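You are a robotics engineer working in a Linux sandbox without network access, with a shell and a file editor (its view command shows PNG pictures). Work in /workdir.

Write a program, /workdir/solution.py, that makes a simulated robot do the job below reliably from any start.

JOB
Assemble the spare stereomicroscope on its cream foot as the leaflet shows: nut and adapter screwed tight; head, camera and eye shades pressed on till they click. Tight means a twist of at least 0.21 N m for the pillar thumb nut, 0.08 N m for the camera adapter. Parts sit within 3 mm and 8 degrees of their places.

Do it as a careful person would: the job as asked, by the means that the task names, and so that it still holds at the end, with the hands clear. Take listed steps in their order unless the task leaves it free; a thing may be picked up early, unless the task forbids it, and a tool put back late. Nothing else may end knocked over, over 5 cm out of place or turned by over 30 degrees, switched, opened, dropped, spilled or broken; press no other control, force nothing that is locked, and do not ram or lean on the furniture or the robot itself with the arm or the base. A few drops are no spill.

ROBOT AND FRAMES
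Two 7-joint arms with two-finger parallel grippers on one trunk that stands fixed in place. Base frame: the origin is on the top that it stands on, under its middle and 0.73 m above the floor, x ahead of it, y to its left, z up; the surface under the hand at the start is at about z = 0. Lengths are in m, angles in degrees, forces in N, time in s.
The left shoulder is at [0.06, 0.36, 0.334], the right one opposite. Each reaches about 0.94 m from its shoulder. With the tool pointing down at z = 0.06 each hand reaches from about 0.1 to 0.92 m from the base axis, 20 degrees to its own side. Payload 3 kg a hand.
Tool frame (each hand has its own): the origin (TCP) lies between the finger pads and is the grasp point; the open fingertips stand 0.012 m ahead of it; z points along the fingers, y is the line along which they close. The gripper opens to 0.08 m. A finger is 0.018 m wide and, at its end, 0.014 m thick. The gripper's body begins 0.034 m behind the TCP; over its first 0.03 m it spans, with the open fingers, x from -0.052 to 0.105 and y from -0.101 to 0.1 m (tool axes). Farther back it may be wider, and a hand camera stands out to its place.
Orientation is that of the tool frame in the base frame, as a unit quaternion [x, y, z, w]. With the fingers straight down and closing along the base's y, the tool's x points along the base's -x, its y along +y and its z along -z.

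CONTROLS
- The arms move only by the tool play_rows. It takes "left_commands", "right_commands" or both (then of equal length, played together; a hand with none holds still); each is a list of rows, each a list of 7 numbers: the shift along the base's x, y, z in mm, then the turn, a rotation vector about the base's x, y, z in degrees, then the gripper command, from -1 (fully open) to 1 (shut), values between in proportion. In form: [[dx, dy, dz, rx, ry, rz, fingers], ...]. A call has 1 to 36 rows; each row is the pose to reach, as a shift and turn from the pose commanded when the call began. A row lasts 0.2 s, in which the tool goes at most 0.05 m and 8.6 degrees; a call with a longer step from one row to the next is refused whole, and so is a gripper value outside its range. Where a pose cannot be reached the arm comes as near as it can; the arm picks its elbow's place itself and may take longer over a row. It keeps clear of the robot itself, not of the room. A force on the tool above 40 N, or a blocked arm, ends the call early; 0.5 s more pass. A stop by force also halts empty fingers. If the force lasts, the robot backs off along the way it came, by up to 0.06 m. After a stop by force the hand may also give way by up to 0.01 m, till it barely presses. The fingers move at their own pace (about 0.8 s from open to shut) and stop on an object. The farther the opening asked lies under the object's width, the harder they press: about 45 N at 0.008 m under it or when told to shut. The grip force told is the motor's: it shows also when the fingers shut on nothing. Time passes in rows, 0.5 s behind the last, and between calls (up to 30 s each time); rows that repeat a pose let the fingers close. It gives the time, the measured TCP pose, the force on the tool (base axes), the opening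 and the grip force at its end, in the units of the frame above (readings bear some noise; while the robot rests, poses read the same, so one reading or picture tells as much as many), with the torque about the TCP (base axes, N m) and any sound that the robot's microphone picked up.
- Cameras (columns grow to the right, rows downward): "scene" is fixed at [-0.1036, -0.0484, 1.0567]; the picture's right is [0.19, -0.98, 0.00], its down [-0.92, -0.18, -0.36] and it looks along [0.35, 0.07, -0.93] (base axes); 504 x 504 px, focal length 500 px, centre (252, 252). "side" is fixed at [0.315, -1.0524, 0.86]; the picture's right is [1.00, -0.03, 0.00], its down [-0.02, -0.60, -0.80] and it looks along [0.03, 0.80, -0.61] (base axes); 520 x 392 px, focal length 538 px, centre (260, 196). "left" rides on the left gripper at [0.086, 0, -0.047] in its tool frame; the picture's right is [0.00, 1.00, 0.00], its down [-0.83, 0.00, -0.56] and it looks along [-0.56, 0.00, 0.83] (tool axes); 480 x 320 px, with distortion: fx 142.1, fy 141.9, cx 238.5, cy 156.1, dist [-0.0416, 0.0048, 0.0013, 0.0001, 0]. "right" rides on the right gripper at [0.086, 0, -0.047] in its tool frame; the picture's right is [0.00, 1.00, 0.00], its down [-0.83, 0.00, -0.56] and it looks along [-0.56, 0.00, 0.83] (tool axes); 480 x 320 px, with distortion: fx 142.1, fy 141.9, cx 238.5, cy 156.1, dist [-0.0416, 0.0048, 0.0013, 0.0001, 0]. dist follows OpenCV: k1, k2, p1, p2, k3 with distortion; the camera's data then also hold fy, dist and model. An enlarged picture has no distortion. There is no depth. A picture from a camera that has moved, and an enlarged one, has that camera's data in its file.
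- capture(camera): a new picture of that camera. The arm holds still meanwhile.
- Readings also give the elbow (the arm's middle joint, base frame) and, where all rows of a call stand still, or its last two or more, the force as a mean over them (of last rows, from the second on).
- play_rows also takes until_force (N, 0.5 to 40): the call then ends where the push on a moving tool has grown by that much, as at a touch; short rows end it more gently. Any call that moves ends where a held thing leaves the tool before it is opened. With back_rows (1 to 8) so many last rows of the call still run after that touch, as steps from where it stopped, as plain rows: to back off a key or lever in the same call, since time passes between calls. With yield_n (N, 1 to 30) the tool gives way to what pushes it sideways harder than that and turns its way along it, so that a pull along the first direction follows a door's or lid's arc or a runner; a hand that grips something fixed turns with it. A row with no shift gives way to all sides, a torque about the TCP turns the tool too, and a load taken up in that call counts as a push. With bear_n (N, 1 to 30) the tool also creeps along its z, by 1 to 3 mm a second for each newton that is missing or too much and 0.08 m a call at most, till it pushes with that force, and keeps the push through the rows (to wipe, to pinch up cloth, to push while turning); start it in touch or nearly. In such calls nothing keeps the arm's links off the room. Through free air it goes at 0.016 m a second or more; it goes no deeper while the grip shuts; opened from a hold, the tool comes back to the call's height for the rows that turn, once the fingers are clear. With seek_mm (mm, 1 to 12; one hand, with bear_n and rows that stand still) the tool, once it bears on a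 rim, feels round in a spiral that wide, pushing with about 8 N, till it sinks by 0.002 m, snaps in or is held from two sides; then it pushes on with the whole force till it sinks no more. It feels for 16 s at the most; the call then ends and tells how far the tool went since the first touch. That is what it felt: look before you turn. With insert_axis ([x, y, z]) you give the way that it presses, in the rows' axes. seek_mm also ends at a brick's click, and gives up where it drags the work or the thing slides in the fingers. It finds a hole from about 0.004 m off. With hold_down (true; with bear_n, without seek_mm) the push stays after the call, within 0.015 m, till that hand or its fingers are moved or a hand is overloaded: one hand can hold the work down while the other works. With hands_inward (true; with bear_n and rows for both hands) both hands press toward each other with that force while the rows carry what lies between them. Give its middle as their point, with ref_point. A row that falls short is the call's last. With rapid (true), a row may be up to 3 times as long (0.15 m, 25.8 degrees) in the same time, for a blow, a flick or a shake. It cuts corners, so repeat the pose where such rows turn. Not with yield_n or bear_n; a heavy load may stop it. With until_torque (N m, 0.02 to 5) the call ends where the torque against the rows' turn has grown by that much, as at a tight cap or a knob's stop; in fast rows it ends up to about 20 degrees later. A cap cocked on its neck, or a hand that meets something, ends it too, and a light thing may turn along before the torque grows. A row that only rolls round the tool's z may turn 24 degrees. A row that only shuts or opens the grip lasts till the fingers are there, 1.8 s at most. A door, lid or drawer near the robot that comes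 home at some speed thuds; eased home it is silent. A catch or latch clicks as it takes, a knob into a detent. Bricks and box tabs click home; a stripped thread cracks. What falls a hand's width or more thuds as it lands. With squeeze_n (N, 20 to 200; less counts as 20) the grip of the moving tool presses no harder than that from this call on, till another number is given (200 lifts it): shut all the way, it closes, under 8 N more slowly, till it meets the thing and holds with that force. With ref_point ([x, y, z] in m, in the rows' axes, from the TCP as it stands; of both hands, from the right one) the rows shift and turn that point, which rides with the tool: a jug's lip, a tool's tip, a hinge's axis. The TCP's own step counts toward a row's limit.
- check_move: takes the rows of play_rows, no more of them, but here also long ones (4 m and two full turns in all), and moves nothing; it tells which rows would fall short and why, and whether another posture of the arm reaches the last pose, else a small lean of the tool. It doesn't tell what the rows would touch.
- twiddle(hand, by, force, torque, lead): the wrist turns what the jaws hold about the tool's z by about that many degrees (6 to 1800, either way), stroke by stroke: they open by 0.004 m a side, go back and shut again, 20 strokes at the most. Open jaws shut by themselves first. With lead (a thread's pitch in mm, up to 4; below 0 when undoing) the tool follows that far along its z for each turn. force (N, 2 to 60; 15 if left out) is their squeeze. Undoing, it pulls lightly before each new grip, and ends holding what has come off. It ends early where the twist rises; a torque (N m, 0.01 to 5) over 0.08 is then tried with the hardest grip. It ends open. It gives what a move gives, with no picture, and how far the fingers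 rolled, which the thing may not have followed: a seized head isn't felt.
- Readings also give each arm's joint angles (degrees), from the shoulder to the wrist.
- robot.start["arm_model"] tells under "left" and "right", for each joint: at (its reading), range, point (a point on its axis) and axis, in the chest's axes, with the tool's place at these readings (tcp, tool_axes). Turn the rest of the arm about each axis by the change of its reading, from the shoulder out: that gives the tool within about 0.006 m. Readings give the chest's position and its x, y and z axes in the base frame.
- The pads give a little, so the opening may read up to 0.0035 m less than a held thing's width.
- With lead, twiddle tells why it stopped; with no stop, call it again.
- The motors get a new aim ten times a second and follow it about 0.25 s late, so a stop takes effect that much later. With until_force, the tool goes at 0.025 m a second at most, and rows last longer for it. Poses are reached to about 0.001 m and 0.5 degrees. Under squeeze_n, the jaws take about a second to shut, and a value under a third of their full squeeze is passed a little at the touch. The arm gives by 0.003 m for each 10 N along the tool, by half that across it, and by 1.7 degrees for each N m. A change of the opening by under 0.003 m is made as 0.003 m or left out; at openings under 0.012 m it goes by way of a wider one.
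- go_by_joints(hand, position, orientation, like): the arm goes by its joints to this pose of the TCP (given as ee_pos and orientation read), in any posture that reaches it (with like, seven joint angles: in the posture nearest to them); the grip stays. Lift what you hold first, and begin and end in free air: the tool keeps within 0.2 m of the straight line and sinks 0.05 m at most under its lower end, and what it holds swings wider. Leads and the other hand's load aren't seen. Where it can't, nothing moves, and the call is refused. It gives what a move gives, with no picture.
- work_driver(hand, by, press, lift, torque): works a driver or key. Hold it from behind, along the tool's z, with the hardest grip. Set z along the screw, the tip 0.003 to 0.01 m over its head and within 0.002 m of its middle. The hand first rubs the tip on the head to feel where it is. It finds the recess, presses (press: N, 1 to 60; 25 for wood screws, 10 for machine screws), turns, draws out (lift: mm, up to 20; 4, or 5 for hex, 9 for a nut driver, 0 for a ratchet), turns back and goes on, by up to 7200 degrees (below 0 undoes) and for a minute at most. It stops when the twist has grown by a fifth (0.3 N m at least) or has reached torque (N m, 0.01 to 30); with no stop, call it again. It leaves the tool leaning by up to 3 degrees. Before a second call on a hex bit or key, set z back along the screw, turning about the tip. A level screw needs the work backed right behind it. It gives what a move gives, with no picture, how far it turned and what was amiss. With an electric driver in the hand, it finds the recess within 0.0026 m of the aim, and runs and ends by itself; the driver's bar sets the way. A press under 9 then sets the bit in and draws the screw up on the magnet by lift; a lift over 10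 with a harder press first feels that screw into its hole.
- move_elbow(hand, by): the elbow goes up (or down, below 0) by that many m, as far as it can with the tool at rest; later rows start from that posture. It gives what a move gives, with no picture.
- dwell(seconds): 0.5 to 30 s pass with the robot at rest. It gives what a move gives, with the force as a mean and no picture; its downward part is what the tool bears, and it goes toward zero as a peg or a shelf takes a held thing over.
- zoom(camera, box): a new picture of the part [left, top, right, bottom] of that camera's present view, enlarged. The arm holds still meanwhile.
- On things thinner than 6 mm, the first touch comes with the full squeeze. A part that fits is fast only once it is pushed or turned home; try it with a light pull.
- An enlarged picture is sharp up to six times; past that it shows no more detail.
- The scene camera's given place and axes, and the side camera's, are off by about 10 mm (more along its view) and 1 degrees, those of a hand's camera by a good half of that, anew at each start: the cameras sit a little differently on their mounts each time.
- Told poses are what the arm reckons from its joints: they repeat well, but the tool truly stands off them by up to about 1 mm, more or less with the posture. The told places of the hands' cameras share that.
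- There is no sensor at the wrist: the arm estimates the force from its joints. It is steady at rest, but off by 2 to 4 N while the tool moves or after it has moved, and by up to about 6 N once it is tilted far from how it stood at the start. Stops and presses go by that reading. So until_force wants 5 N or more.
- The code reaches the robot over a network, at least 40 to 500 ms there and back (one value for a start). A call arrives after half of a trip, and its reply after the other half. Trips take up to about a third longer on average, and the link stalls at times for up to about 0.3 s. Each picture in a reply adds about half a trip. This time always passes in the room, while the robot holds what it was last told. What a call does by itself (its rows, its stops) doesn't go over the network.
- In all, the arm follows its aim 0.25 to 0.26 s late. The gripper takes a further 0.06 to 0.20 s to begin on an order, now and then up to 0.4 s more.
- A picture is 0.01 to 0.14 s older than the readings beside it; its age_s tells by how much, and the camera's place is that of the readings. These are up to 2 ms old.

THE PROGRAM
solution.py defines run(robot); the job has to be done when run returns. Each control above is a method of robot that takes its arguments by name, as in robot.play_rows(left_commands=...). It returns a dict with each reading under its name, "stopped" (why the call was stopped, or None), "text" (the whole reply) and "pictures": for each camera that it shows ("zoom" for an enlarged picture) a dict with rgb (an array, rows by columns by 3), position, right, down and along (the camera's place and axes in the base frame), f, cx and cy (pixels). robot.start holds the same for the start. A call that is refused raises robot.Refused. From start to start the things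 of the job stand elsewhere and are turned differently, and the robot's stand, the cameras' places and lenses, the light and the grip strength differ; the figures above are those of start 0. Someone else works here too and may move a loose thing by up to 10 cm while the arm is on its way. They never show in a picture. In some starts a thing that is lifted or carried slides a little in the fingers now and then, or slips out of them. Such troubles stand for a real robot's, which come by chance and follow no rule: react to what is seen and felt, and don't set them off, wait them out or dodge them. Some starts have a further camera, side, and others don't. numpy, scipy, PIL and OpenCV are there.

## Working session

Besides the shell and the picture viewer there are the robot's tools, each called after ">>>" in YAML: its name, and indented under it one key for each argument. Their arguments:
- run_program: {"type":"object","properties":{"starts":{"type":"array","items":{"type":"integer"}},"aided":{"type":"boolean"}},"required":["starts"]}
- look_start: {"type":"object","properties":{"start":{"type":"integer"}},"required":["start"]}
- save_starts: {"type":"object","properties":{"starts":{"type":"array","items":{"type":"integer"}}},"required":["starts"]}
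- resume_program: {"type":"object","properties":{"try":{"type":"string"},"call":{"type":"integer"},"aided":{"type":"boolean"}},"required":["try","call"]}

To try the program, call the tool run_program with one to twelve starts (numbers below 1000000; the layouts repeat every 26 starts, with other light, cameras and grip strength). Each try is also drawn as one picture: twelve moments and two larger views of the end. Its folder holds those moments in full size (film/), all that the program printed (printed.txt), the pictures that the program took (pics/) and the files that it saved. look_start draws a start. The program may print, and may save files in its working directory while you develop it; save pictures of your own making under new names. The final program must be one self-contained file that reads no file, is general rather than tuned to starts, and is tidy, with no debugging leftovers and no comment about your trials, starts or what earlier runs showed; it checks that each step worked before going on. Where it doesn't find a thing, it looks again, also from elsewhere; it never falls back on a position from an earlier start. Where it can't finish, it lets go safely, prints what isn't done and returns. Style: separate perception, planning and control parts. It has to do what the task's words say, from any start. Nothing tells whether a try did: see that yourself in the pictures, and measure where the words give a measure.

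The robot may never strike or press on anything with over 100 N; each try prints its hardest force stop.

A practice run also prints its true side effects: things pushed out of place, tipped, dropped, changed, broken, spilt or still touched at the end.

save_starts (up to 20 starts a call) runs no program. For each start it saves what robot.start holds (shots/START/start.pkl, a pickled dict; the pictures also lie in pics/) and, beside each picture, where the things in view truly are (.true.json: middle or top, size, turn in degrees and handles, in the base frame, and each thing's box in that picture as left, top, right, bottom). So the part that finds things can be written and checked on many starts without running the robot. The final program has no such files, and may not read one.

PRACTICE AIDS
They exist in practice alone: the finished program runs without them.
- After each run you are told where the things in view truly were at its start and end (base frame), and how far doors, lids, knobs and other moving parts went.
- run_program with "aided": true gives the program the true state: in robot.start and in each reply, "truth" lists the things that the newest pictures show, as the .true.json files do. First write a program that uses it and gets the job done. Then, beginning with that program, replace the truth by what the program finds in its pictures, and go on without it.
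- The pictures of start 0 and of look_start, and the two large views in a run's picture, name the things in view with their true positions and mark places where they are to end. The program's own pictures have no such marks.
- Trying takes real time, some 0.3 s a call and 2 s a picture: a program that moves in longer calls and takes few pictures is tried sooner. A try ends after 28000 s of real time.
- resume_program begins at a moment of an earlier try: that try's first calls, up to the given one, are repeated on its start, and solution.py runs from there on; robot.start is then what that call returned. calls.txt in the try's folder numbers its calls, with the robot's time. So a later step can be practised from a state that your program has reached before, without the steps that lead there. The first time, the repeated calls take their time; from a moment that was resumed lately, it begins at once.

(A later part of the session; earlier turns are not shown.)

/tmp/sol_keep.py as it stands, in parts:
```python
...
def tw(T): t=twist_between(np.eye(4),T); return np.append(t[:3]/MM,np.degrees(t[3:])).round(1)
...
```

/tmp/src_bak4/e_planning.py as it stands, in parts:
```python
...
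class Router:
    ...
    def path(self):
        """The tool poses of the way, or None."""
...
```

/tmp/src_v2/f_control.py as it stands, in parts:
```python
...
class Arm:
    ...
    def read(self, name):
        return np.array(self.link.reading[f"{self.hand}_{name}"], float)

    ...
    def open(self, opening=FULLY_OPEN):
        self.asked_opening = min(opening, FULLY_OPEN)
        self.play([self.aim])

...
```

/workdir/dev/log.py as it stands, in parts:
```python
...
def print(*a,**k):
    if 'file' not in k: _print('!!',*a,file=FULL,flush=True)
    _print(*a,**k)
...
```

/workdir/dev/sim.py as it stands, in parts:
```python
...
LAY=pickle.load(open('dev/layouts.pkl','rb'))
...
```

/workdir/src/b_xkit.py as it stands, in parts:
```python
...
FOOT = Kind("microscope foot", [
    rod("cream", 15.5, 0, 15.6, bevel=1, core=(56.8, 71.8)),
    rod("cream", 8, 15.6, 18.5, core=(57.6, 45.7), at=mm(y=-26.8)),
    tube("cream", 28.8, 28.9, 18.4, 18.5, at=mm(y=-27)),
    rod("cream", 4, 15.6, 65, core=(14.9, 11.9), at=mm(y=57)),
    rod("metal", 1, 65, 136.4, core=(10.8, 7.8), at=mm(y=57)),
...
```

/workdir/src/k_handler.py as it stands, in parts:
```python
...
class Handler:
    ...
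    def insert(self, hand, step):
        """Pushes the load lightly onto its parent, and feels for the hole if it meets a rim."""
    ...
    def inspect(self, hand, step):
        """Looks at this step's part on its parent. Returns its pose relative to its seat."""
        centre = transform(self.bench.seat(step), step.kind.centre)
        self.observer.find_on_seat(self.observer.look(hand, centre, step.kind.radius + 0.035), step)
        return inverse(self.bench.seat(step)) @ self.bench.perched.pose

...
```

```bash
cd /workdir; cat src/j_observer.py; cat src/i_mover.py
```

```text
# ======================================================================================
# Perception: keeping the model of the bench up to date
# ======================================================================================

class Observer:
    """Measures single parts from close by."""

    # From where a part is examined: how much farther off than its size asks for, the slant and the tool's lean.
    CLOSE_BY = ((0, 45, 12), (0.06, 30, 0))
    FARTHER_OFF = ((0.12, 45, 12), (0.16, 25, 0))

    def __init__(self, mover):
        self.mover, self.bench = mover, mover.bench
        self.cameras = {hand: HandCamera(arm) for hand, arm in mover.arms.items()}

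    def look(self, hand, point, radius):
        """A view of the surroundings of a point, with the hands and what they hold as cover."""
        view, load = self.cameras[hand].look(point, radius), self.mover.loads[hand]
        if self.mover.steadying:
            arm = self.mover.arms[self.mover.steadying]
            view = view.behind(placed(hand_solids(arm.opening), arm.pose))
        return view.behind(placed(load.part.kind.solids, self.cameras[hand].tool_in(view) @ load.in_tool) if load else ())

    def find_load(self, hand):
        """Looks at a held part. It is where it was last seen, unless the view shows better that it has slid between
        the pads. A long slide has to show more plainly than a short one."""
        camera, load = self.cameras[hand], self.mover.loads[hand]
        kind = load.part.kind
        view = camera.look(transform(camera.arm.pose @ load.in_tool, kind.centre), kind.radius + 0.012)
        tool = camera.tool_in(view)

        def merit(fit):
            length, angle = np.linalg.norm(twist_between(tool, fit.pose @ inverse(load.as_gripped)).reshape(2, 3), axis=1)
            return fit.support + 0.6 * view.colour_match(Part(kind, fit.pose)) - 12 * length - 0.17 * angle

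        steady = relocate([view], Part(kind, tool @ load.in_tool), (0.5, 0.7, 0.5, 0.3, 0.7, 0.3), tool)
        slid = max((relocate([view], Part(kind, tool @ load.as_gripped), (3, 0.7, 3, 0.5, 6, 0.5), tool, reach,
                             range(-swing, swing + 1, 6), ((0, 0, 1), (1, 0, 0)))
                    for reach, swing in ((0, 0), (0.005, 6), (0.012, 24))), key=merit)
        load.in_tool = inverse(tool) @ (slid if merit(slid) > merit(steady) + 0.03 else steady).pose

    def among_others(self, views, parts):
        """The views with every other part nearby as cover."""
        cover = [solid for other in self.bench.parts() for solid in other.solids
                 if other not in parts and np.linalg.norm(other.centre - parts[0].centre) < 0.16 + other.kind.radius]
        return [view.behind(cover) for view in views]

    def bears_out(self, view, part):
        return convincing(relocate([view], part, (0.7, 0.7, 0.7, 0.3, 0.3, 0.7)).support, view.colour_match(part))

    def find_loose(self, views, part, reach):
        """Finds a part on the table near where it was; raises Trouble if the newest view does not show it."""
        views = self.among_others(views, [part])
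        swings = range(-12, 13, 4) if part.kind.period or abs(part.pose[2, 2]) < 0.9 else (0,)
        part.pose = relocate(views, part, (4, 4, 0.4, 0.2, 0.2, 4), None, reach, swings).pose
        if not self.bears_out(views[-1], part):
            self.bench.forget(part)
            raise Surprise(f"the {part.kind.name} is not where it was")

    def examine(self, part, reach):
        """Goes round a part that has turned up in a new place, to tell how it rests. Forgets it if it is not there."""
        views, distance = [], 0.12 + 1.3 * part.kind.radius
        hands = [hand for hand in HANDS[::1 if part.centre[1] > 0 else -1] if not self.mover.loads[hand]]
        for hand in hands:
            for bearing in (-120, 0, 120) if len(views) < 2 else ():
                choices = ([self.cameras[hand].aimed(part.centre, distance + more, bearing + aside, *tilts)
                            for more, *tilts in stations for aside in (0, -25, 25)]
                           for stations in (self.CLOSE_BY, self.FARTHER_OFF))
                if any(self.mover.visit(hand, poses) for poses in choices):
                    views.append(self.look(hand, part.centre, part.kind.radius + 0.025))
        if views:
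            part.pose = identify(self.among_others(views, [part]), part.kind, part.centre[:2], reach)
            if part.pose is None:
                self.bench.forget(part)

    def find_assembly(self, view):
        """The foot, with what sits firmly on it, is where it was, unless the view shows better that it was pushed."""
        self.bench.reseat()
        foot, firm = self.bench.foot, self.bench.fitted[:LEAFLET.index(HEAD_STEP) + 1]
        views, whole = self.among_others([view], firm), joined(firm, foot.pose)
        steady = relocate(views, whole, (1, 1, 0.3, 0.1, 0.1, 0.2), whole.pose)
        if steady.count < 60:
            return
        pushed = relocate(views, whole, (3, 3, 0.3, 0.1, 0.1, 2), whole.pose, 0.008, (-3, 0, 3))
        fit = pushed if pushed.support > steady.support + 0.08 else steady
        if fit.support < 0.2:
            raise Surprise("the microscope is not where it was")
        foot.pose = levelled(fit.pose)
        self.bench.reseat()

    def find_fitted(self, views, part, roughly):
        """Finds a fitted part within its play, and moves the parts fitted after it along. The head is taken to have
        turned far only if the views show that better."""
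        play = 0.5 + 1.5 * self.bench.level(part.kind)
        tilt = 1.0 if part.kind is EYEPIECE else 0.25
        doubt = (min(play, 2), min(play, 2), 0.5, tilt, tilt, 2 if part.kind.period else 0.01)
        views, reach = self.among_others(views, [part]), play * MM if roughly and play > 2 else 0
        fit = relocate(views, part, doubt, part.pose, reach)
        if part.kind is HEAD and roughly:
            turned = relocate(views, part, doubt, part.pose, reach, range(-24, 25, 4))
            fit = turned if turned.evidence > fit.evidence + 5 else fit
        self.bench.move_from(part, fit.pose @ inverse(part.pose))
        if part.kind is HEAD:
            self.bench.head_turn = wrap(heading(part.pose) - heading(self.bench.foot.pose))

    def find_seat(self, views, step, roughly):
        """Finds the part that takes this step's part, by way of the head if that carries it."""
        if self.bench.level(step.parent) > self.bench.level(HEAD):
            self.find_fitted(views, self.bench.find(HEAD), roughly)
            roughly = False
        self.find_fitted(views, self.bench.parent(step), roughly)

    def head_offset(self):
        """Goes to look at the microscope with each hand. Returns the head's pose relative to its place over the foot."""
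        foot, head, offsets = self.bench.foot, self.bench.find(HEAD), []
        for (hand, camera), side in zip(self.cameras.items(), (-90, 90)):
            stations = [camera.aimed(head.centre, 0.22, side + aside, 22, 0) for aside in (0, -30, 30, -60, 60)]
            if self.mover.visit(hand, stations):
                view = self.look(hand, head.centre - 0.06 * UP, 0.13)
                self.find_assembly(view)
                fit = relocate(self.among_others([view], [foot]), foot, (2, 2, 0.2, 0.03, 0.03, 1), foot.pose)
                foot.pose = levelled(fit.pose)
                self.bench.reseat()
                self.find_fitted([view], head, True)
                offsets.append(twist_between(self.bench.seat(HEAD_STEP), head.pose))
        if not offsets:
            raise Trouble("no hand can get a view of the head")
        return levelled(nudged(np.eye(4), np.mean(offsets, axis=0)))

    def find_on_seat(self, view, step):
        """Finds this step's part on its seat or on the way in; raises Trouble if the view does not show it there."""
        part = self.bench.perched = self.bench.perched or Part(step.kind, self.bench.seat(step))
        if step.kind is not HEAD:
            self.find_seat([view], step, True)
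        seat = self.bench.seat(step)
        view, = self.among_others([view], [part])
        swings = range(-40, 41, 5) if step.kind in (CLIP, HEAD) else (0,)
        poses = [seat @ mm(z=height) @ turn(z=swing) for height in range(0, int(step.entry) + 4, 2) for swing in swings]
        part.pose = search(view, step.kind.solids, poses, 1.5 * MM, seat[:3, :2].T).pose
        part.pose = relocate([view], part, (0.8, 0.8, 3, 1.5, 1.5, 3 if step.kind.period else 0.01), part.pose).pose
        if not self.bears_out(view, part):
            self.bench.perched = None
            raise Surprise(f"the {step.kind.name} is not to be seen on its seat")


# From where the table is scanned: the hand, its camera's place, the tool's lean and two corners of what it covers.
STATIONS = (("left", (0.36, 0.36, 0.55), -13, (0.0, 0.0), (0.85, 0.85)),
            ("left", (0.2, 0.5, 0.55), -16, (-0.08, 0.38), (0.3, 0.85)),
            ("left", (0.26, 0.14, 0.55), -16, (-0.08, -0.25), (0.7, 0.6)),
            ("right", (0.36, -0.36, 0.55), -13, (0.0, -0.62), (0.85, 0.1)),
            ("right", (0.2, -0.5, 0.55), -16, (-0.08, -0.62), (0.3, -0.38)),
            ("right", (0.26, -0.12, 0.55), -16, (-0.08, -0.55), (0.7, 0.3)))
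OTHER_PLACES = ((0, 0, 0), (0.12, -0.05, 0), (-0.03, -0.1, 0.03))

# From where the foot is seen for calibration: bearing, slant, the tool's lean and distance.
FOOT_VIEWS = ((0, 25, 0, 0.28), (-70, 45, 5, 0.27), (-140, 25, 0, 0.28),
              (180, 40, 15, 0.25), (140, 25, 0, 0.22), (70, 45, 5, 0.27))


def walls(low, high):
    """The walls behind and left of the top. What lies right of the part that was seen is taken to be in use, and
    no arm is to reach round the back of the camera's pole."""
    back, left = np.subtract(high, 8 * MM)
    return [box((back, -2, 0), (2, 2, 2)), box((-1, left, 0), (2, 2, 2)),
            box((-1, -0.01, 0), (-0.15, 0.01, 2)), box((-0.15, -0.01, 0), (-0.05, 0.01, 0.5)),
            box((-1, -2, 0), (2, low[1], 0.3 if low[1] < -0.59 else 2))]


def unseen(height):
    return box((0.12, -1, 0), (1, 1, height))


class Surveyor:
    """Finds out what is on the bench, at first and whenever a part has gone astray."""

    def __init__(self, mover, observer):
        self.mover, self.bench, self.observer, self.cameras = mover, mover.bench, observer, observer.cameras
        self.top, self.places = None, itertools.cycle(OTHER_PLACES)

    def scan(self, stations=STATIONS, offset=(0, 0, 0)):
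        """Pairs of a hand and its sheet, one for each station that an empty hand can reach."""
        sheets = []
        for hand, eye, lean, low, high in stations:
            camera = self.cameras[hand]
            if not self.mover.loads[hand] and self.mover.visit(hand, [camera.aimed(np.add(eye, offset), 0, 0, 0, lean)]):
                links = [solid for arm in self.mover.arms.values() for solid in arm_solids(arm.kinematics, arm.posture)]
                sheets.append((hand, camera.scan(low, high, [link for link in links if link.at[2, 3] < eye[2] - 0.1])))
        return sheets

    def overviews(self, sheets):
        return [self.cameras[hand].overview(sheet) for hand, sheet in sheets]

    def find_easel(self, views, spot, reach, turns):
        finder = Finder(views, [Part(STAND, np.eye(4))] + self.bench.fitted, self.top)
        merit, pose = finder.locate(EASEL, np.eye(4), spot, reach, turns)
        if merit > 0:
            self.bench.fixtures[1:] = [Part(EASEL, pose)]

    def find_foot(self, views):
        """The foot in the view that shows it best, or None. Before calibration the views do not agree."""
        found = [candidate for view in views for finder in [Finder([view], self.bench.fixtures, self.top)]
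                 for spot, radius in finder.blobs() for candidate in finder.candidates([FOOT], spot, radius, False)
                 if finder.in_sight(candidate[1])]
        return max(found, key=lambda candidate: candidate[0], default=(0, None))[1]

    def follow_microscope(self, views, least):
        """Looks for the foot, with all that is on it, within a shove of where it was. Tells whether it has moved by
        more than `least`."""
        self.bench.reseat()
        foot = self.bench.foot
        whole, turns = joined(self.bench.fitted, foot.pose), heading(foot.pose) + np.arange(-42, 43, 7)
        finder = Finder(views, self.bench.fixtures, self.top)
        merit, pose = finder.locate(whole.kind, np.eye(4), foot.pose[:2, 3], 0.12, turns)
        change, ends = levelled(pose) @ inverse(foot.pose), [foot.pose @ mm(y=y) for y in (-80, 80)]
        moved = merit > 0.15 and max(gap(change @ end, end) for end in ends) > least
        if moved:
            self.bench.move_from(foot, change)
        return moved

    def measure_foot(self):
        """Looks where a shove has left the foot."""
        if not self.follow_microscope(self.overviews(self.scan(STATIONS[2::3])), 0):
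            raise Surprise("the microscope is not where it was pushed")

    def sight_foot(self, hand, bearing, slant, lean, distance, roughly):
        """The view and the fit of the foot from one side; None if the hand cannot get there."""
        camera, foot = self.cameras[hand], self.bench.foot
        if not self.mover.visit(hand, [camera.aimed(foot.centre - 0.03 * UP, distance + more, bearing + aside, slant, lean)
                                       for more in (0, 0.05) for aside in (0, -20, 20)]):
            return None
        view = camera.look(foot.centre - 0.02 * UP, 0.12)
        depths, swings = (range(-18, 19, 9), range(-4, 5, 2)) if roughly else ((-6, 0, 6), (0,))
        poses = [along(foot.pose @ turn(z=swing), view.pose[:3, 2], depth * MM) for depth in depths for swing in swings]
        fit = refine([view], FOOT.solids, search(view, FOOT.solids, poses, 0.025).pose, (8, 8, 15, 2, 2, 2))
        return view, refine([view], FOOT.solids, fit.pose, (8, 8, 15, 2, 2, 2))

    def calibrate(self, hand):
        """Calibrates a camera on the foot. Tells whether the foot stayed in one place meanwhile."""
        camera, sightings = self.cameras[hand], []
        middle = [station for station in STATIONS if station[0] == hand][-1]
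        for side in FOOT_VIEWS:
            view, fit = self.sight_foot(hand, *side, not sightings) or (None, None)
            if fit and fit.support > 0.3:
                sightings.append(camera.sighting(view, fit))
                if camera.calibrate(sightings, self.bench.foot) > 5 * MM:
                    camera.calibrate(sightings[-1:], self.bench.foot)
                    return False
            elif fit and self.follow_microscope(self.overviews(self.scan([middle])), 0.02):
                return False
        if len(sightings) < 3:
            raise Trouble(f"the {hand} camera did not see the foot from enough sides")
        return True

    def first_look(self):
        """Scans the table till the foot is found. Where no wall has been seen yet, the arms go no farther out than
        they stood. Returns the sheets and the foot."""
        low, high = self.mover.room_taken()
        sheets, views = [], []
        for offset in OTHER_PLACES:
            for station in STATIONS:
                self.bench.room = [unseen(0.3)] + walls(low, np.maximum(high, (0.7, 0)))
                for hand, sheet in self.scan([station], offset):
                    sheets.append((hand, sheet))
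                    views.append(self.cameras[hand].overview(sheet))
                    self.top = bench_top(views)
                    low, high = np.minimum(low, self.top[0]), np.maximum(high, self.top[1])
            if views:
                self.find_easel(views, (self.top[1, 0] - 0.21, 0.05), 0.3, np.arange(-24, 25, 6))
                foot = self.find_foot(views)
                if foot:
                    return sheets, foot
        raise Trouble("the microscope's foot is not to be seen")

    def explore(self):
        """Finds the walls, the leaflet and the foot, calibrates the cameras on the foot, and finds the parts."""
        self.bench.fitted = []
        sheets, foot = self.first_look()
        self.bench.fitted, first_place = [foot], foot.pose
        self.bench.room = [unseen(0.14)] + walls(*self.top)
        for hand in reversed(HANDS):
            if not any(self.calibrate(hand) for _ in range(4)):
                raise Trouble("the microscope's foot does not stay in one place")
        views = self.overviews(self.scan() if gap(foot.pose, first_place) > 0.025 else sheets)
        self.top = bench_top(views)
        for easel in self.bench.fixtures[1:]:
            self.find_easel(views, easel.pose[:2, 3], 0.05, heading(easel.pose) + np.arange(-8, 9, 4))
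        self.bench.room = walls(*self.top)
        self.bench.loose = Finder(views, self.bench.parts(), self.top).gather(self.missing())

    def missing(self):
        """The kinds of the parts whose places are not known."""
        held = [load.part for load in self.mover.loads.values() if load]
        known = Counter(part.kind for part in self.bench.parts() + held)
        return list((Counter(step.kind for step in LEAFLET) - known).elements())

    def update(self, views):
        """Forgets the parts that the views show to be gone, and looks for all that are missing."""
        finder = Finder(views, self.bench.fixtures + self.bench.fitted, self.top)
        self.bench.loose = [part for part in self.bench.loose if not finder.in_sight(part) or finder.confirms(part)]
        finder.note(self.bench.loose)
        found = finder.gather(self.missing(), any_rest=True)
        self.bench.loose += found
        for part in found:
            self.observer.examine(part, 0.012)
        for kind in self.missing():
            for spot in finder.leftovers(kind)[:3]:
                if kind in self.missing():
                    self.bench.loose.append(Part(kind, shift(*spot) @ kind.usual_rest))
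                    self.observer.examine(self.bench.loose[-1], 0.025)

    def review(self, kind):
        """Scans the table again, each time from other places, till there is a part of this kind to go on with."""
        for offset in itertools.islice(self.places, len(OTHER_PLACES)):
            views = self.overviews(self.scan(offset=offset))
            if views:
                self.follow_microscope(views, 6 * MM)
                self.update(views)
            if kind not in self.missing() or any(part.kind is kind for part in self.bench.loose):
                return
        raise Trouble(f"the {kind.name} is not to be seen anywhere")


# ======================================================================================
# Control: taking the arms through the room
# ======================================================================================

@dataclass
class Load:
    part: Part
    grip: Grip
    as_gripped: np.ndarray  # the part's pose in the tool frame when it was taken
    in_tool: np.ndarray     # and when it was last seen
    place: Approach         # where it is to go
    failures: int = 0


def other_hand(hand):
    return HANDS[1 - HANDS.index(hand)]


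class Mover:
    """Routes one arm at a time through free air. The other one is parked first, unless it is steadying the work."""

    def __init__(self, link, bench):
        self.link, self.bench = link, bench
        self.arms = {hand: Arm(link, hand) for hand in HANDS}
        self.loads = dict.fromkeys(HANDS)
        self.exits = dict.fromkeys(HANDS)       # for a hand in a dock, the pose from which it went in
        self.steadying = None

    def lift_hands(self):
        for arm in self.arms.values():
            arm.move(shift(-0.04, 0, 0.14) @ arm.aim)

    def room_taken(self):
        """The lowest and the highest corner of a ground plan that holds both arms as they stand, with a margin."""
        balls = np.vstack([arm_balls(arm.kinematics, arm.posture, arm.opening) for arm in self.arms.values()])
        places, radii = balls[:, :2], balls[:, 3:] + Router.MARGIN
        return (places - radii).min(axis=0), (places + radii).max(axis=0)

    def planner(self, hand, *without, other_posture=None):
        """A planner for one arm. Unless told otherwise, the other one is taken to be parked if it need not stay."""
        other = self.arms[other_hand(hand)]
        if other_posture is None:
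            other_posture = other.posture if other.hand == self.steadying else PARKED
        balls = arm_balls(other.kinematics, other_posture, other.opening)
        balls[np.flatnonzero(LINK_OF_BALL == 0), 3] += SHOULDER_BERTH
        posts = [post(x, y, r, z - r, z + r) for x, y, z, r in balls]
        return Planner(self.arms[hand].kinematics, self.bench.blocks(*without) + posts)

    def planners(self, *without):
        return {hand: self.planner(hand, *without) for hand in HANDS if hand != self.steadying}

    def balls(self, hand):
        arm, load = self.arms[hand], self.loads[hand]
        balls = hand_balls(max(arm.opening, arm.asked_opening))
        if load is None:
            return balls
        hull = transform(load.in_tool, load.part.kind.outline)
        return np.vstack([balls, np.column_stack([hull, np.full(len(hull), 3 * MM)])])

    def route(self, hand, posture):
        """Takes an arm to a posture. Tells whether there was a free way."""
        arm = self.arms[hand]
        planner = self.planner(hand, other_posture=self.arms[other_hand(hand)].posture)
        stages = Router(planner, arm.posture, posture, self.balls(hand)).way()
        for path, end in stages or ():
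            arm.follow(path)
            arm.take_posture(end)
        return bool(stages)

    def park(self, hand):
        arm = self.arms[hand]
        if gap(arm.pose, arm.kinematics.tool(PARKED)) > 0.03 and not self.route(hand, PARKED):
            raise Trouble(f"the {hand} arm has no free way to its parking place")

    def make_room(self, hand):
        if other_hand(hand) != self.steadying:
            self.park(other_hand(hand))

    def arrive(self, hand, approach):
        """Takes a hand to the far end of a dock."""
        self.make_room(hand)
        if not self.route(hand, approach.posture):
            raise Trouble(f"the {hand} arm has no free way")
        self.exits[hand] = self.arms[hand].aim

    def withdraw(self, hand):
        """Takes a hand straight out of its dock, slowly at first and without turning it."""
        arm, exit = self.arms[hand], self.exits[hand]
        if exit is not None:
            end = arm.aim.copy()
            end[:3, 3] = exit[:3, 3]
            near = blend(arm.aim, end, min(0.03 / max(gap(arm.aim, end), 1e-6), 1))
            arm.follow(fine_path([arm.aim, near], 0.008)[1:] + fine_path([near, end])[1:])
            self.exits[hand] = None

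    def visit(self, hand, poses):
        """Goes to the least awkward of some tool poses in free air. Tells whether one could be reached."""
        self.make_room(hand)
        planner, now, options = self.planner(hand), self.arms[hand].posture, []
        for pose in poses:
            if planner.hand_clearance(pose, self.balls(hand)) > 0.025:
                cost, postures = planner.best_run([pose])
                options += [(cost + np.abs(postures[0] - now).max() / 200, postures[0])] if cost < 6 else []
        return any(self.route(hand, posture) for _, posture in sorted(options, key=lambda o: o[0])[:3])
```

```bash
cd /workdir; ls shots | tr '\n' ' '; echo; ls dev; cat dev/sim.py | head -80; cat dev/sim_all.sh; cat dev/swv.py
```

```text
0 1 10 11 12 2 3 4 5 6 7 8 9 
addlay.py
ba.pkl
ba.py
base0.py
base1.py
cache.py
cor0.pkl
cover.py
d.sh
drop.py
ed.py
emb.py
emb_out.py
exam.py
exp.py
exp1.py
exp_collect.py
exp_probe.py
exp_survey.py
exp_under.py
few.py
find_all.sh
job1.py
layouts.pkl
lib.py
loads.pkl
loads.py
log.py
mc.py
mc_base.py
mock.py
only_survey.py
pic.py
posmap.py
prep.py
probe.py
probe_data.pkl
rect.py
s.sh
shapes.txt
shapes0.py
show.py
shv.py
sim.py
sim_all.sh
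st.py
stand.py
sv.py
swv.py
t.py
t_dbg.py
t_easel.py
t_exam.py
t_find.py
t_guard.py
t_h.py
t_kin.py
t_ld.py
t_load.py
t_match.py
t_merit.py
t_mount.py
t_null.py
t_probe.py
t_probe2.py
t_probe3.py
t_rests.py
t_room.py
t_route.py
t_spare.py
t_x.py
t_y.py
vis.py
why.py
yawmap.py
# kinematic dry run of the whole job with perfect knowledge
exec(open('/workdir/dev/show.py').read().split("if __name__")[0])
import time,traceback
LAY=pickle.load(open('dev/layouts.pkl','rb'))
class Mock:
    class Refused(Exception): pass
    def __init__(s,i):
        s.start=pickle.load(open(f'/workdir/shots/{i%13}/start.pkl','rb')); s.s=dict(s.start,stopped=None); s.k={h:Kinematics(h,s.start) for h in HANDS}; s.resets=0; s.rows=0; s.width=.03
        for h in HANDS: s.setq(h,PARKED)
        s.start.update(s.s)
    def setq(s,h,q):
        T=s.k[h].tool(np.array(q)); s.s=dict(s.s); s.s[h+'_joint angles']=list(q); s.s[h+'_ee_pos']=list(T[:3,3]); s.s[h+'_orientation']=list(Rotation.from_matrix(T[:3,:3]).as_quat()); return s.s
    def go_by_joints(s,hand,position,orientation,like):
        s.resets+=1; T=shift(*position); T[:3,:3]=Rotation.from_quat(orientation).as_matrix(); return dict(s.setq(hand,s.k[hand].track(np.array(like)[None],T)[0][0]))
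    def play_rows(s,left_commands=None,right_commands=None,**kw):
        for h,rows in(('left',left_commands),('right',right_commands)):
            if rows:
                q=np.array(s.s[h+'_joint angles'])[None]; T0=s.k[h].tool(q[0]); s.rows+=len(rows)
                for r in rows:
                    T=turn(*r[3:6])@T0; T[:3,3]=T0[:3,3]+np.array(r[:3])/1000; q,_=s.k[h].track(q,T)
                    if s.k[h].slack(q[0])<0: print('    LIMIT',h,q[0].round()); return dict(s.s,stopped='limit')
                s.setq(h,q[0]); s.s[h+'_width']=.04*(1-rows[-1][6]) or s.width
        return dict(s.s)
    def twiddle(s,**kw): return dict(s.s,stopped='torque asked for',**{'fingers rolled':100})
Observer.look=Observer.find_load=lambda *a:None
for m in('find_loose','find_assembly','find_seat'): setattr(Observer,m,lambda *a:None)
def fos(s,v,step):
    b=s.bench
    if not b.perched: b.perched=Part(step.kind,b.seat(step)@mm(z=step.stop*(step.action=='screw')))
Observer.find_on_seat=fos
_screw=Handler.screw
def screw(s,h,a,step): r=_screw(s,h,a,step); s.bench.perched.pose=s.bench.seat(step); return r
Handler.screw=screw
_grasp=Handler.grasp
def grasp(s,hand,grip,name): s.link.robot.width=grip.width; _grasp(s,hand,grip,name)
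Handler.grasp=grasp
Handler.press=lambda *a:None
_ins=Handler.insert
Handler.insert=lambda s,h,step: s.mover.arms[h].touch(s.aim_at_seat(h,step,step.stop),7,.002)
OUT=[]
_pick=Handler.pick
def pick(s,T,part,step):
    OUT.append(f"{part.kind.name[:5]}{T.hand[0].upper()}{T.cost:.0f}"+('r' if T.place.dock.pose[2,3]<.1 and np.linalg.norm(T.place.dock.pose[:2,3]-s.bench.foot.pose[:2,3])>.08 else '')); ORIG[part.kind]=ORIG.get(part.kind,[])+[Part(part.kind,part.pose.copy())]; LAST[0]=part
    if VERB: print('  pick',part.kind.name,T.hand,(part.centre*1000).round(),'grip',tw(T.grip.tool@FINGERS_DOWN),'cost %.1f %.1f %.1f'%(T.cost,T.pick.cost,T.place.cost),T.pick.posture.round(),T.place.posture.round())
    _pick(s,T,part,step)
Handler.pick=pick
ORIG={}; LAST=[None]; VERB=os.environ.get('V')
def search(s,kind):
    if kind in s.missing():
        if not LAST[0] or LAST[0].kind is not kind: raise Trouble('gone')
        s.bench.loose.append(LAST[0])
Surveyor.review=search
_st=Handler.steady_head
def st(s,h,g,a,o): OUT.append(f"HOLD{h[0].upper()}{a.cost:.0f}/{g.tool[0,3]*1000:.0f}/{angle_between(g.tool[:3,2],-UP):.0f}"); _st(s,h,g,a,o)
Handler.steady_head=st
Observer.examine=Surveyor.measure_foot=lambda *a:None
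_sh=Handler.shove
def sh(s,v,*a): OUT.append(f'SHOVE{v.hand[0]}{v.approach.cost:.0f}'); return _sh(s,v,*a)
Handler.shove=sh
def make(n):
    L=LAY[n%26]; j=Job(Mock(n)); b=j.bench; b.room=walls(*L['top']); j.surveyor.top=L['top']; b.fixtures.append(Part(EASEL,L['easel'])); b.fitted=[Part(FOOT,L['foot'].copy())]; b.loose=[Part(KN[k],p.copy()) for k,p in L['loose']]
    S=pickle.load(open(f'/workdir/shots/{n%13}/start.pkl','rb'))
    for h,c in j.observer.cameras.items():
        T=shift(*S[h+'_ee_pos']); T[:3,:3]=Rotation.from_quat(S[h+'_orientation']).as_matrix(); c.told_mounts=[inverse(T)@camera_pose(c.lens)]
    return j
def assembled(n,count):
    j=make(n); b=j.bench
    for st_ in LEAFLET[:count]:
        b.loose.remove(next(p for p in b.loose if p.kind is st_.kind)); b.fitted.append(Part(st_.kind,b.seat(st_)))
    return j
if __name__=='__main__' and len(sys.argv)>1:
  for n in map(int,sys.argv[1:]):
    j=make(n); OUT.clear(); t=time.time(); Job.ATTEMPTS=3
    for step in LEAFLET:
        try: j.do(step)
        except Trouble as e:
            OUT.append('FAIL:'+step.kind.name); b=j.bench
            for h in HANDS: j.mover.loads[h]=None; j.mover.exits[h]=None; j.mover.link.reading=j.mover.link.robot.setq(h,PARKED); j.mover.arms[h].aim=j.mover.arms[h].pose
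            j.mover.steadying=None
            if step.kind not in j.surveyor.missing() and not b.perched: b.loose.remove(next(p for p in b.loose if p.kind is step.kind))
cd /workdir; export OMP_NUM_THREADS=1 OPENBLAS_NUM_THREADS=1; (python3 dev/sim.py ${1:-0 1 2 3 4 5 6} > /tmp/a.txt 2>&1 &  python3 dev/sim.py ${2:-7 8 9 10 11 12} > /tmp/b.txt 2>&1; wait); cat /tmp/a.txt /tmp/b.txt | uniq | cut -c1-260

# development only: turns the foot, then stops
_ba=best_approach
def _run(s):
    global best_approach
    s.prepare(); b=s.bench; home=b.foot.pose
    def bp(planners, planners_without, contact, way, change):
        base=np.degrees(np.arctan2(way[1],way[0]))+90
        headings, found = np.array([turn(z=base+angle) for angle in (0,180)]), []
        for room, grip, hand in itertools.product((0.024,), SHOVING_GRIPS[:3], planners):
            start, planner = shift(*contact - room * way), planners_without[hand]
            touching = shift(*contact - 0.014 * way) @ headings @ grip.tool
            paths = [[blend(start @ choice @ grip.tool, change @ tool, share) for share in np.linspace(0, 1, 7)] for choice, tool in zip(headings, touching)]
            free = ((planner.hand_clearance(paths, hand_balls(0.0)).min(axis=1) > 2 * MM) & (planners[hand].hand_clearance(touching, HAND_BALLS) > 2 * MM))
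            dock = Dock(start, list(headings[free]), UP, 0.1, 0.0, hull=start[None, :3, 3] + 0.01 * UP)
            approach = free.any() and best_approach(planners[hand], grip, dock)
            if approach:
                path = next(path for path, choice in zip(paths, headings) if np.allclose(choice, approach.turn))
                runs, (count,) = planner.foresee(approach.inner[None], path)
                cost = approach.cost + planner.strain(runs)[0]
                if count == len(path) and cost < np.inf: found.append((cost, Shove(hand, approach, path, change)))
        return min(found, key=lambda option: option[0], default=(0, None))[1]
    globals()['best_push']=bp
    for i,angle in enumerate([-20]*5+[20]*5):
        v=best_swivel(s.mover.planners(),s.mover.planners(*b.fitted),b,angle,home)
        if not v: print('none'); continue
        arm=s.mover.arms[v.hand]; arm.asked_opening=0; s.mover.arrive(v.hand,v.approach); arm.touch(v.path[0],10,.005); F=[]
        for k in range(5):
            r=arm.feel(v.path[-1],28,.005); F.append((int(bool(r['halt'])),*arm.force.round().astype(int).tolist()))
            if not r['halt']: break
        arm.move(v.path[0]); s.mover.withdraw(v.hand); arm.asked_opening=FULLY_OPEN; rel=(inverse(b.foot.pose)@v.path[0])[:2,3]*1000
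        b.move_from(b.foot,v.change); e=tw(b.foot.pose)[[0,1,5]]
        s.surveyor.measure_foot()
        print(v.hand,rel.round(),'tilt %.0f'%angle_between(v.path[0][:3,2],-UP),'at',tw(b.foot.pose)[[0,1,5]],'miss',tw(b.foot.pose)[[0,1,5]]-e,F)
    s.let_go()
Job.run=_run
```

```bash
cd /workdir; export OMP_NUM_THREADS=1 OPENBLAS_NUM_THREADS=1; cat > dev/t_x.py <<'E'
import sys; sys.argv=sys.argv[:1]
exec(open('/workdir/dev/sim.py').read())
for n in sorted(LAY): print(n, tw(LAY[n]['foot'])[[0,1,5]], 'easel', tw(LAY[n]['easel'])[[0,1,5]])
print(FOOT.mass_centre, FOOT.centre)
E
python3 dev/t_x.py; ls runs 2>/dev/null | tail -3; ls; sed -n 80,100p dev/sim.py; cat src/f_control.py
```

```text
0 [370.   78.1 -73.7] easel [514.9  61.9  -4.7]
1 [377.6 -18.5 -89.4] easel [512.3  -6.7  -6.6]
2 [373.2 145.5 -87.5] easel [508.2 164.3   1.2]
3 [338.3  71.9 -95.8] easel [504.2  16.8   0.3]
4 [270.2 -23.   97.3] easel [ 511.9 -142.5    3.6]
5 [339.2  39.9 -90. ] easel [517.3 -72.7  -1.9]
6 [343.   55.6 -95.5] easel [514.6  35.1  -4.1]
7 [383.4 157.2 -87.9] easel [513.8 143.   -5.3]
8 [360.5   9.7 -90.7] easel [508.7 -19.    0.3]
9 [375.2 -85.6 -96.6] easel [499.8 -92.4   2.6]
10 [294.7 -71.9 -89.3] easel [ 520.4 -105.1    5.3]
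11 [326.8 -59.8 -93.1] easel [494.9 -40.2   1. ]
12 [372.6 127.9 -84.3] easel [519.2 240.4   4.3]
14 [317.  203.7  88.3] easel [471.7 256.7  -1.1]
20 [333.6 202.  159.3] easel [484.2 221.1  -0.3]
[0.   0.01 0.02] [0.   0.   0.08]
066_start23
066_start24
066_start25
dev
m.png
m2.png
mk.sh
pics
runs
shots
solution.py
src
start0
t_x.py
tools_m.py
            if step.kind not in j.surveyor.missing() and not b.perched: b.loose.remove(next(p for p in b.loose if p.kind is step.kind))
            b.perched=None; b.fitted.append(Part(step.kind,b.seat(step)))
    print(n,' '.join(OUT),'resets',j.mover.link.robot.resets,'rows',j.mover.link.robot.rows,round(time.time()-t),'s',flush=True)
# ======================================================================================
# Control: one arm with its gripper
# ======================================================================================

FULLY_OPEN = 0.08


class Link:
    """Passes calls to the robot, keeps its newest readings and counts the clicks that it hears."""

    def __init__(self, robot):
        self.robot, self.reading, self.clicks = robot, robot.start, 0

    def call(self, name, **arguments):
        try:
            reply = getattr(self.robot, name)(**arguments)
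        except self.robot.Refused as refusal:
            raise Trouble(f"{name} was refused: {refusal}") from refusal
        if "left_ee_pos" in reply:
            self.reading = reply
        self.clicks += any(sound in str(reply.get("heard")) for sound in ("snap", "click"))
        return reply


class Arm:
    """Moves one arm by rows and keeps track of the pose that it was last told."""

    def __init__(self, link, hand):
        self.link, self.hand = link, hand
        self.kinematics = Kinematics(hand, link.robot.start)
        self.aim = self.pose
        self.asked_opening = FULLY_OPEN

    def read(self, name):
        return np.array(self.link.reading[f"{self.hand}_{name}"], float)

    @property
    def pose(self):
        pose = shift(*self.read("ee_pos"))
        pose[:3, :3] = Rotation.from_quat(self.read("orientation")).as_matrix()
        return pose

    @property
    def posture(self):
        return self.read("joint angles")

    @property
    def opening(self):
        return float(self.read("width"))

    @property
    def force(self):
        return self.read("wrist_force")

    def play(self, path, **options):
        """Plays up to 36 poses as rows. Returns the reply, with "halt": why it ended early, or None."""
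        fingers = 1 - 2 * self.asked_opening / FULLY_OPEN
        rows = [[*(pose - self.aim)[:3, 3] / MM, *rotation_between(self.aim, pose), fingers] for pose in path]
        reply = self.link.call("play_rows", **{f"{self.hand}_commands": np.round(rows, 4).tolist()}, **options)
        reply["halt"] = reply["stopped"] or next((key for key in reply if "out of reach" in key), None)
        if "bear_n" in options or "yield_n" in options or (reply["halt"] and "until_force" not in options):
            self.aim = self.pose
        elif reply["halt"]:
            self.aim = min(fine_path([self.aim, *path], 0.2 * MM), key=lambda pose: gap(pose, self.pose))
        else:
            self.aim = path[-1]
        return reply

    def follow(self, path, **options):
        """Goes along a path of any length; raises Trouble if it is held up."""
        path = fine_path([self.aim, *path], 0.048, 8.4)[1:]
        for chunk in np.array_split(np.array(path), (len(path) + 35) // 36):
            halt = self.play(list(chunk), **options)["halt"]
            if halt:
                raise Surprise(f"the {self.hand} arm was held up: {halt}")

    def move(self, pose, step=0.03, **options):
        self.follow(fine_path([self.aim, pose], step, 7.0)[1:], **options)

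    def steered(self, pose):
        """The aim that takes the tool to a pose if it goes on lagging behind its aim as it does now."""
        aim = turn(*rotation_between(self.pose, self.aim)) @ pose
        aim[:3, 3] = pose[:3, 3] + (self.aim - self.pose)[:3, 3]
        return aim

    def take_posture(self, posture):
        """Swings the elbow round to a posture that holds the tool where it is."""
        if np.abs(posture - self.posture).max() > 4:
            reply = self.link.call("go_by_joints", hand=self.hand, position=self.aim[:3, 3].tolist(), like=posture.tolist(),
                                   orientation=Rotation.from_matrix(self.aim[:3, :3]).as_quat().tolist())
            if reply["stopped"]:
                self.aim = self.pose
                raise Surprise(f"the {self.hand} arm was held up: {reply['stopped']}")

    def feel(self, pose, force, step=0.003):
        """Goes slowly toward a pose till the push has grown by `force`. Returns the reply."""
        aim = self.steered(pose)
        return self.play(fine_path([self.aim, aim], max(step, gap(self.aim, aim) / 35))[1:], until_force=force)

    def touch(self, pose, force, step=0.003):
        """Feels toward a pose till it is reached or a second stop at the same place shows something in the way."""
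        for attempt in range(5):
            before = self.pose
            if not self.feel(pose, force, step)["halt"] or (attempt and gap(before, self.pose) < 1.5 * MM):
                return

    def seek(self, way, force=8):
        """Bears along a direction and feels round for the hole."""
        self.play([self.aim] * 2, bear_n=force, seek_mm=3, insert_axis=way.tolist())

    def unwind(self, pose, back):
        """Goes to the place and the axis of a pose, and rolls the last joint to so many degrees short of its middle."""
        roll, now = -back - self.kinematics.roll(self.posture), heading(inverse(pose) @ self.aim)
        self.follow([pose @ turn(z=now + share * roll) for share in (0, 0.5, 1)])

    def twiddle(self, degrees, torque, pitch):
        """Screws down what lies between the jaws, by so many degrees at most. Tells whether the torque was reached."""
        reply = self.link.call("twiddle", hand=self.hand, by=degrees, force=25, torque=torque, lead=pitch)
        self.aim, self.asked_opening = self.pose, self.opening
        return "torque asked for" in (reply["stopped"] or "")

    def open(self, opening=FULLY_OPEN):
        self.asked_opening = min(opening, FULLY_OPEN)
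        self.play([self.aim])

    def close(self):
        self.asked_opening = 0.0
        self.play([self.aim] * 3, squeeze_n=60)

    def grasps(self, width):
        return -4.5 * MM < self.opening - width < 2 * MM
```

```bash
cd /workdir; cp -r src /tmp/src_v3; python3 - <<'E'
import sys; sys.path.insert(0,'dev')
from ed import *
import inspect, ed
print(inspect.getsource(ed))
E
grep -n "def blend" -A12 src/a_geometry.py; grep -n "def gap" -A4 src/a_geometry.py; grep -n "def carried" -A8 src/*.py | head -20; cat dev/log.py | head -70
```

```text
def sub(f,a,b):
    f='/workdir/'+f; s=open(f).read(); assert s.count(a)==1,(f,a[:60],s.count(a)); open(f,'w').write(s.replace(a,b))
def between(f,a,b,new):
    f='/workdir/'+f; s=open(f).read(); assert s.count(a)==1,(f,a[:60],s.count(a)); i=s.index(a); j=s.index(b,i+len(a)) if b else len(s); open(f,'w').write(s[:i]+new+s[j:])

68:def blend(start, end, share):
69-    """The pose that lies this share of the straight way from start to end."""
70-    pose = turn(*share * rotation_between(start, end)) @ start
71-    pose[:3, 3] = start[:3, 3] + share * (end[:3, 3] - start[:3, 3])
72-    return pose
73-
74-
75-def along(pose, way, length):
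76-    return shift(*way * length) @ pose
77-
78-
79-def gap(a, b):
80-    return float(np.linalg.norm(a[:3, 3] - b[:3, 3]))
79:def gap(a, b):
80-    return float(np.linalg.norm(a[:3, 3] - b[:3, 3]))
81-
82-
83-def angle_between(a, b):
src/e_planning.py:104:def carried(tools, balls):
src/e_planning.py-105-    """The centres of balls that ride with the tool, for any array of tool poses."""
src/e_planning.py-106-    return balls[:, :3] @ np.swapaxes(tools[..., :3, :3], -1, -2) + tools[..., None, :3, 3]
src/e_planning.py-107-
src/e_planning.py-108-
src/e_planning.py-109-def arm_balls(kinematics, posture, opening):
src/e_planning.py-110-    """The balls of a whole arm with its gripper, in the base frame."""
src/e_planning.py-111-    frames, gripper = kinematics.frames(posture), hand_balls(opening)
src/e_planning.py-112-    centres = np.vstack([link_centres(frames, kinematics.side), carried(frames[-1], gripper)])


# ---- development logging ----
import pickle,time,sys,traceback
np.set_printoptions(suppress=True,linewidth=220,precision=2)
def tw(T): t=twist_between(np.eye(4),T); return np.append(t[:3]/MM,np.degrees(t[3:])).round(1)
LOG=[]; NC=[0]; FULL=open('detail.txt','w'); SHEETS=[]; JOB=[None]
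def say(*a): print(*a,file=FULL,flush=True)
_print=print
def print(*a,**k):
    if 'file' not in k: _print('!!',*a,file=FULL,flush=True)
    _print(*a,**k)
_vi=View.__init__
def _init(s,picture,pose,cover=(),wood=None):
    _vi(s,picture,pose,cover,wood); s.id=len(LOG)
    LOG.append(dict(tag=f'{len(LOG)}',jpg=cv2.imencode('.png',picture['rgb'])[1],f=s.focal,cx=s.centre[0],cy=s.centre[1],pose=pose,items={},wood=wood,known=picture.get('known'),call=NC[0],fits=[]))
View.__init__=_init
_rel=relocate
def relocate(views,part,doubt,frame=None,reach=0.0,swings=(0,),axes=((1,0,0),(0,1,0))):
    f=_rel(views,part,doubt,frame,reach,swings,axes); who=sys._getframe(1).f_code.co_name
    if who=='<genexpr>': who='find_load'
    if who not in('sharpen','identify','judged','<listcomp>','fit') and (who!='confirms' or f.support<.3):
        fr=shift(*part.centre) if frame is None else frame
        say(f'    v{views[-1].id}',who,part.kind.name,tw(inverse(fr)@f.pose@inverse(part.pose)@fr),round(f.support,2),'col %.2f'%views[-1].colour_match(part) if who=='bears_out' else '')
        e=LOG[views[-1].id]; e['fits'].append((who,part.kind.name,part.pose.copy(),f.pose.copy(),f.support,frame))
        if part.kind.name!='assembly': e['items'][part.kind.name]=f.pose
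    return f
_call=Link.call
def call(s,name,**kw):
    NC[0]+=1
    try: r=_call(s,name,**kw)
    except Trouble as t: say('      #',NC[0],t); raise
    TRUTH[0]=(lambda t: t.get('things') if isinstance(t,dict) else t)(r.get('truth')) or TRUTH[0]
    std=('stops so far','head pan, tilt','arm_model','stopped','text','t','pictures','truth','halt')
    ex={k:v for k,v in r.items() if k not in std and not any(k.endswith(e) for e in('ee_pos','orientation','wrist_force','wrist_torque','width','gripper_force','joint angles','elbow','chest position','chest axes',"tool's z of",'of its own','mean force','pressing with')) and not k.startswith('stopped in')}
    st=r.get('stopped') or ''
    if 'changed by as much' in st: st=''
    if ex or st: say('      #',NC[0],name,st[:160],ex)
    return r
Link.call=call
def wrap_method(cls,name,before=None,after=None):
    orig=getattr(cls,name)
    def f(s,*a,**k):
        if before: before(s,*a,**k)
        r=orig(s,*a,**k)
        if after: after(s,r,*a,**k)
        return r
    setattr(cls,name,f)
CUR=[None]
def where(arm):
    j=JOB[0]; load=j.mover.loads[arm.hand]
    if load and CUR[0] and j.mover.exits[arm.hand] is not None: return tw(inverse(j.bench.seat(CUR[0])@load.place.turn)@arm.pose@load.in_tool)
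    return ''
wrap_method(Arm,'feel',after=lambda s,r,pose,force,*a: say('    feel',NC[0],force,'HALT' if r['halt'] else 'free',where(s) if len(where(s)) else tw(inverse(pose)@s.pose),s.force))
wrap_method(Arm,'seek',after=lambda s,r,*a: say('    seek',NC[0],where(s),s.force))
wrap_method(Arm,'twiddle',before=lambda s,*a: TW.append((s.aim,s.link.reading['t'])),after=lambda s,r,*a: say('    stroke',tw(inverse(TW[-1][0])@s.pose),round(s.opening*1000,1),s.posture.round(),round(s.link.reading['t']-TW[-1][1]))); TW=[]
wrap_method(Arm,'close',after=lambda s,r: say('    closed',NC[0],round(s.opening*1000,1),s.read('gripper_force')))
def start_step(s,step):
    CUR[0]=step; say('== step',LEAFLET.index(step),step.kind.name,'call',NC[0],'t',s.mover.link.reading['t'],'foot',tw(s.bench.foot.pose)[[0,1,5]],'head',round(s.bench.head_turn,1))
wrap_method(Job,'do',before=start_step)
wrap_method(Handler,'pick',before=lambda s,T,part,step: say('  pick',T.hand,(part.centre*1000).round(),'up %.2f'%part.pose[2,2],'grip',tw(T.grip.tool@FINGERS_DOWN),'cost %.1f %.1f %.1f'%(T.cost,T.pick.cost,T.place.cost),T.pick.posture.round(),T.place.posture.round()))
wrap_method(Handler,'steady_head',before=lambda s,h,g,a,o: say('  steady',h,tw(g.tool@FINGERS_DOWN),round(a.cost,1),a.posture.round()))
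wrap_method(Handler,'screw',before=lambda s,h,a,*r: say('  screw',h,round(a.cost,1),a.posture.round()))
wrap_method(Handler,'set_down',before=lambda s,h: say('  set down',h,tw(s.mover.loads[h].place.dock.pose)))
wrap_method(Observer,'find_on_seat',after=lambda s,r,view,step: say('  ON SEAT',step.kind.name,tw(inverse(s.bench.seat(step))@s.bench.perched.pose)))
wrap_method(HandCamera,'calibrate',after=lambda s,r,S,foot: len(S)>4 and say('  miss',len(S),round(r*1000,1)))
wrap_method(Surveyor,'follow_microscope',after=lambda s,r,*a: say('follow',r,tw(s.bench.foot.pose)))
wrap_method(Observer,'head_offset',after=lambda s,r: say('HEAD OFFSET',tw(r)))
wrap_method(Surveyor,'calibrate',after=lambda s,r,h: say('cal',h,r,tw(s.cameras[h].correction),tw(s.bench.foot.pose)))
def loose(s,r,*a): say('loose',len(s.bench.loose),[(p.kind.name,*(p.centre[:2]*1000).round().astype(int).tolist()) for p in s.bench.loose if not a or p.pose[2,2]<.9],'missing',[k.name for k in s.missing()],'top',s.top.ravel(),'easel',[tw(p.pose)[[0,1,5]] for p in s.bench.fixtures[1:]])
```

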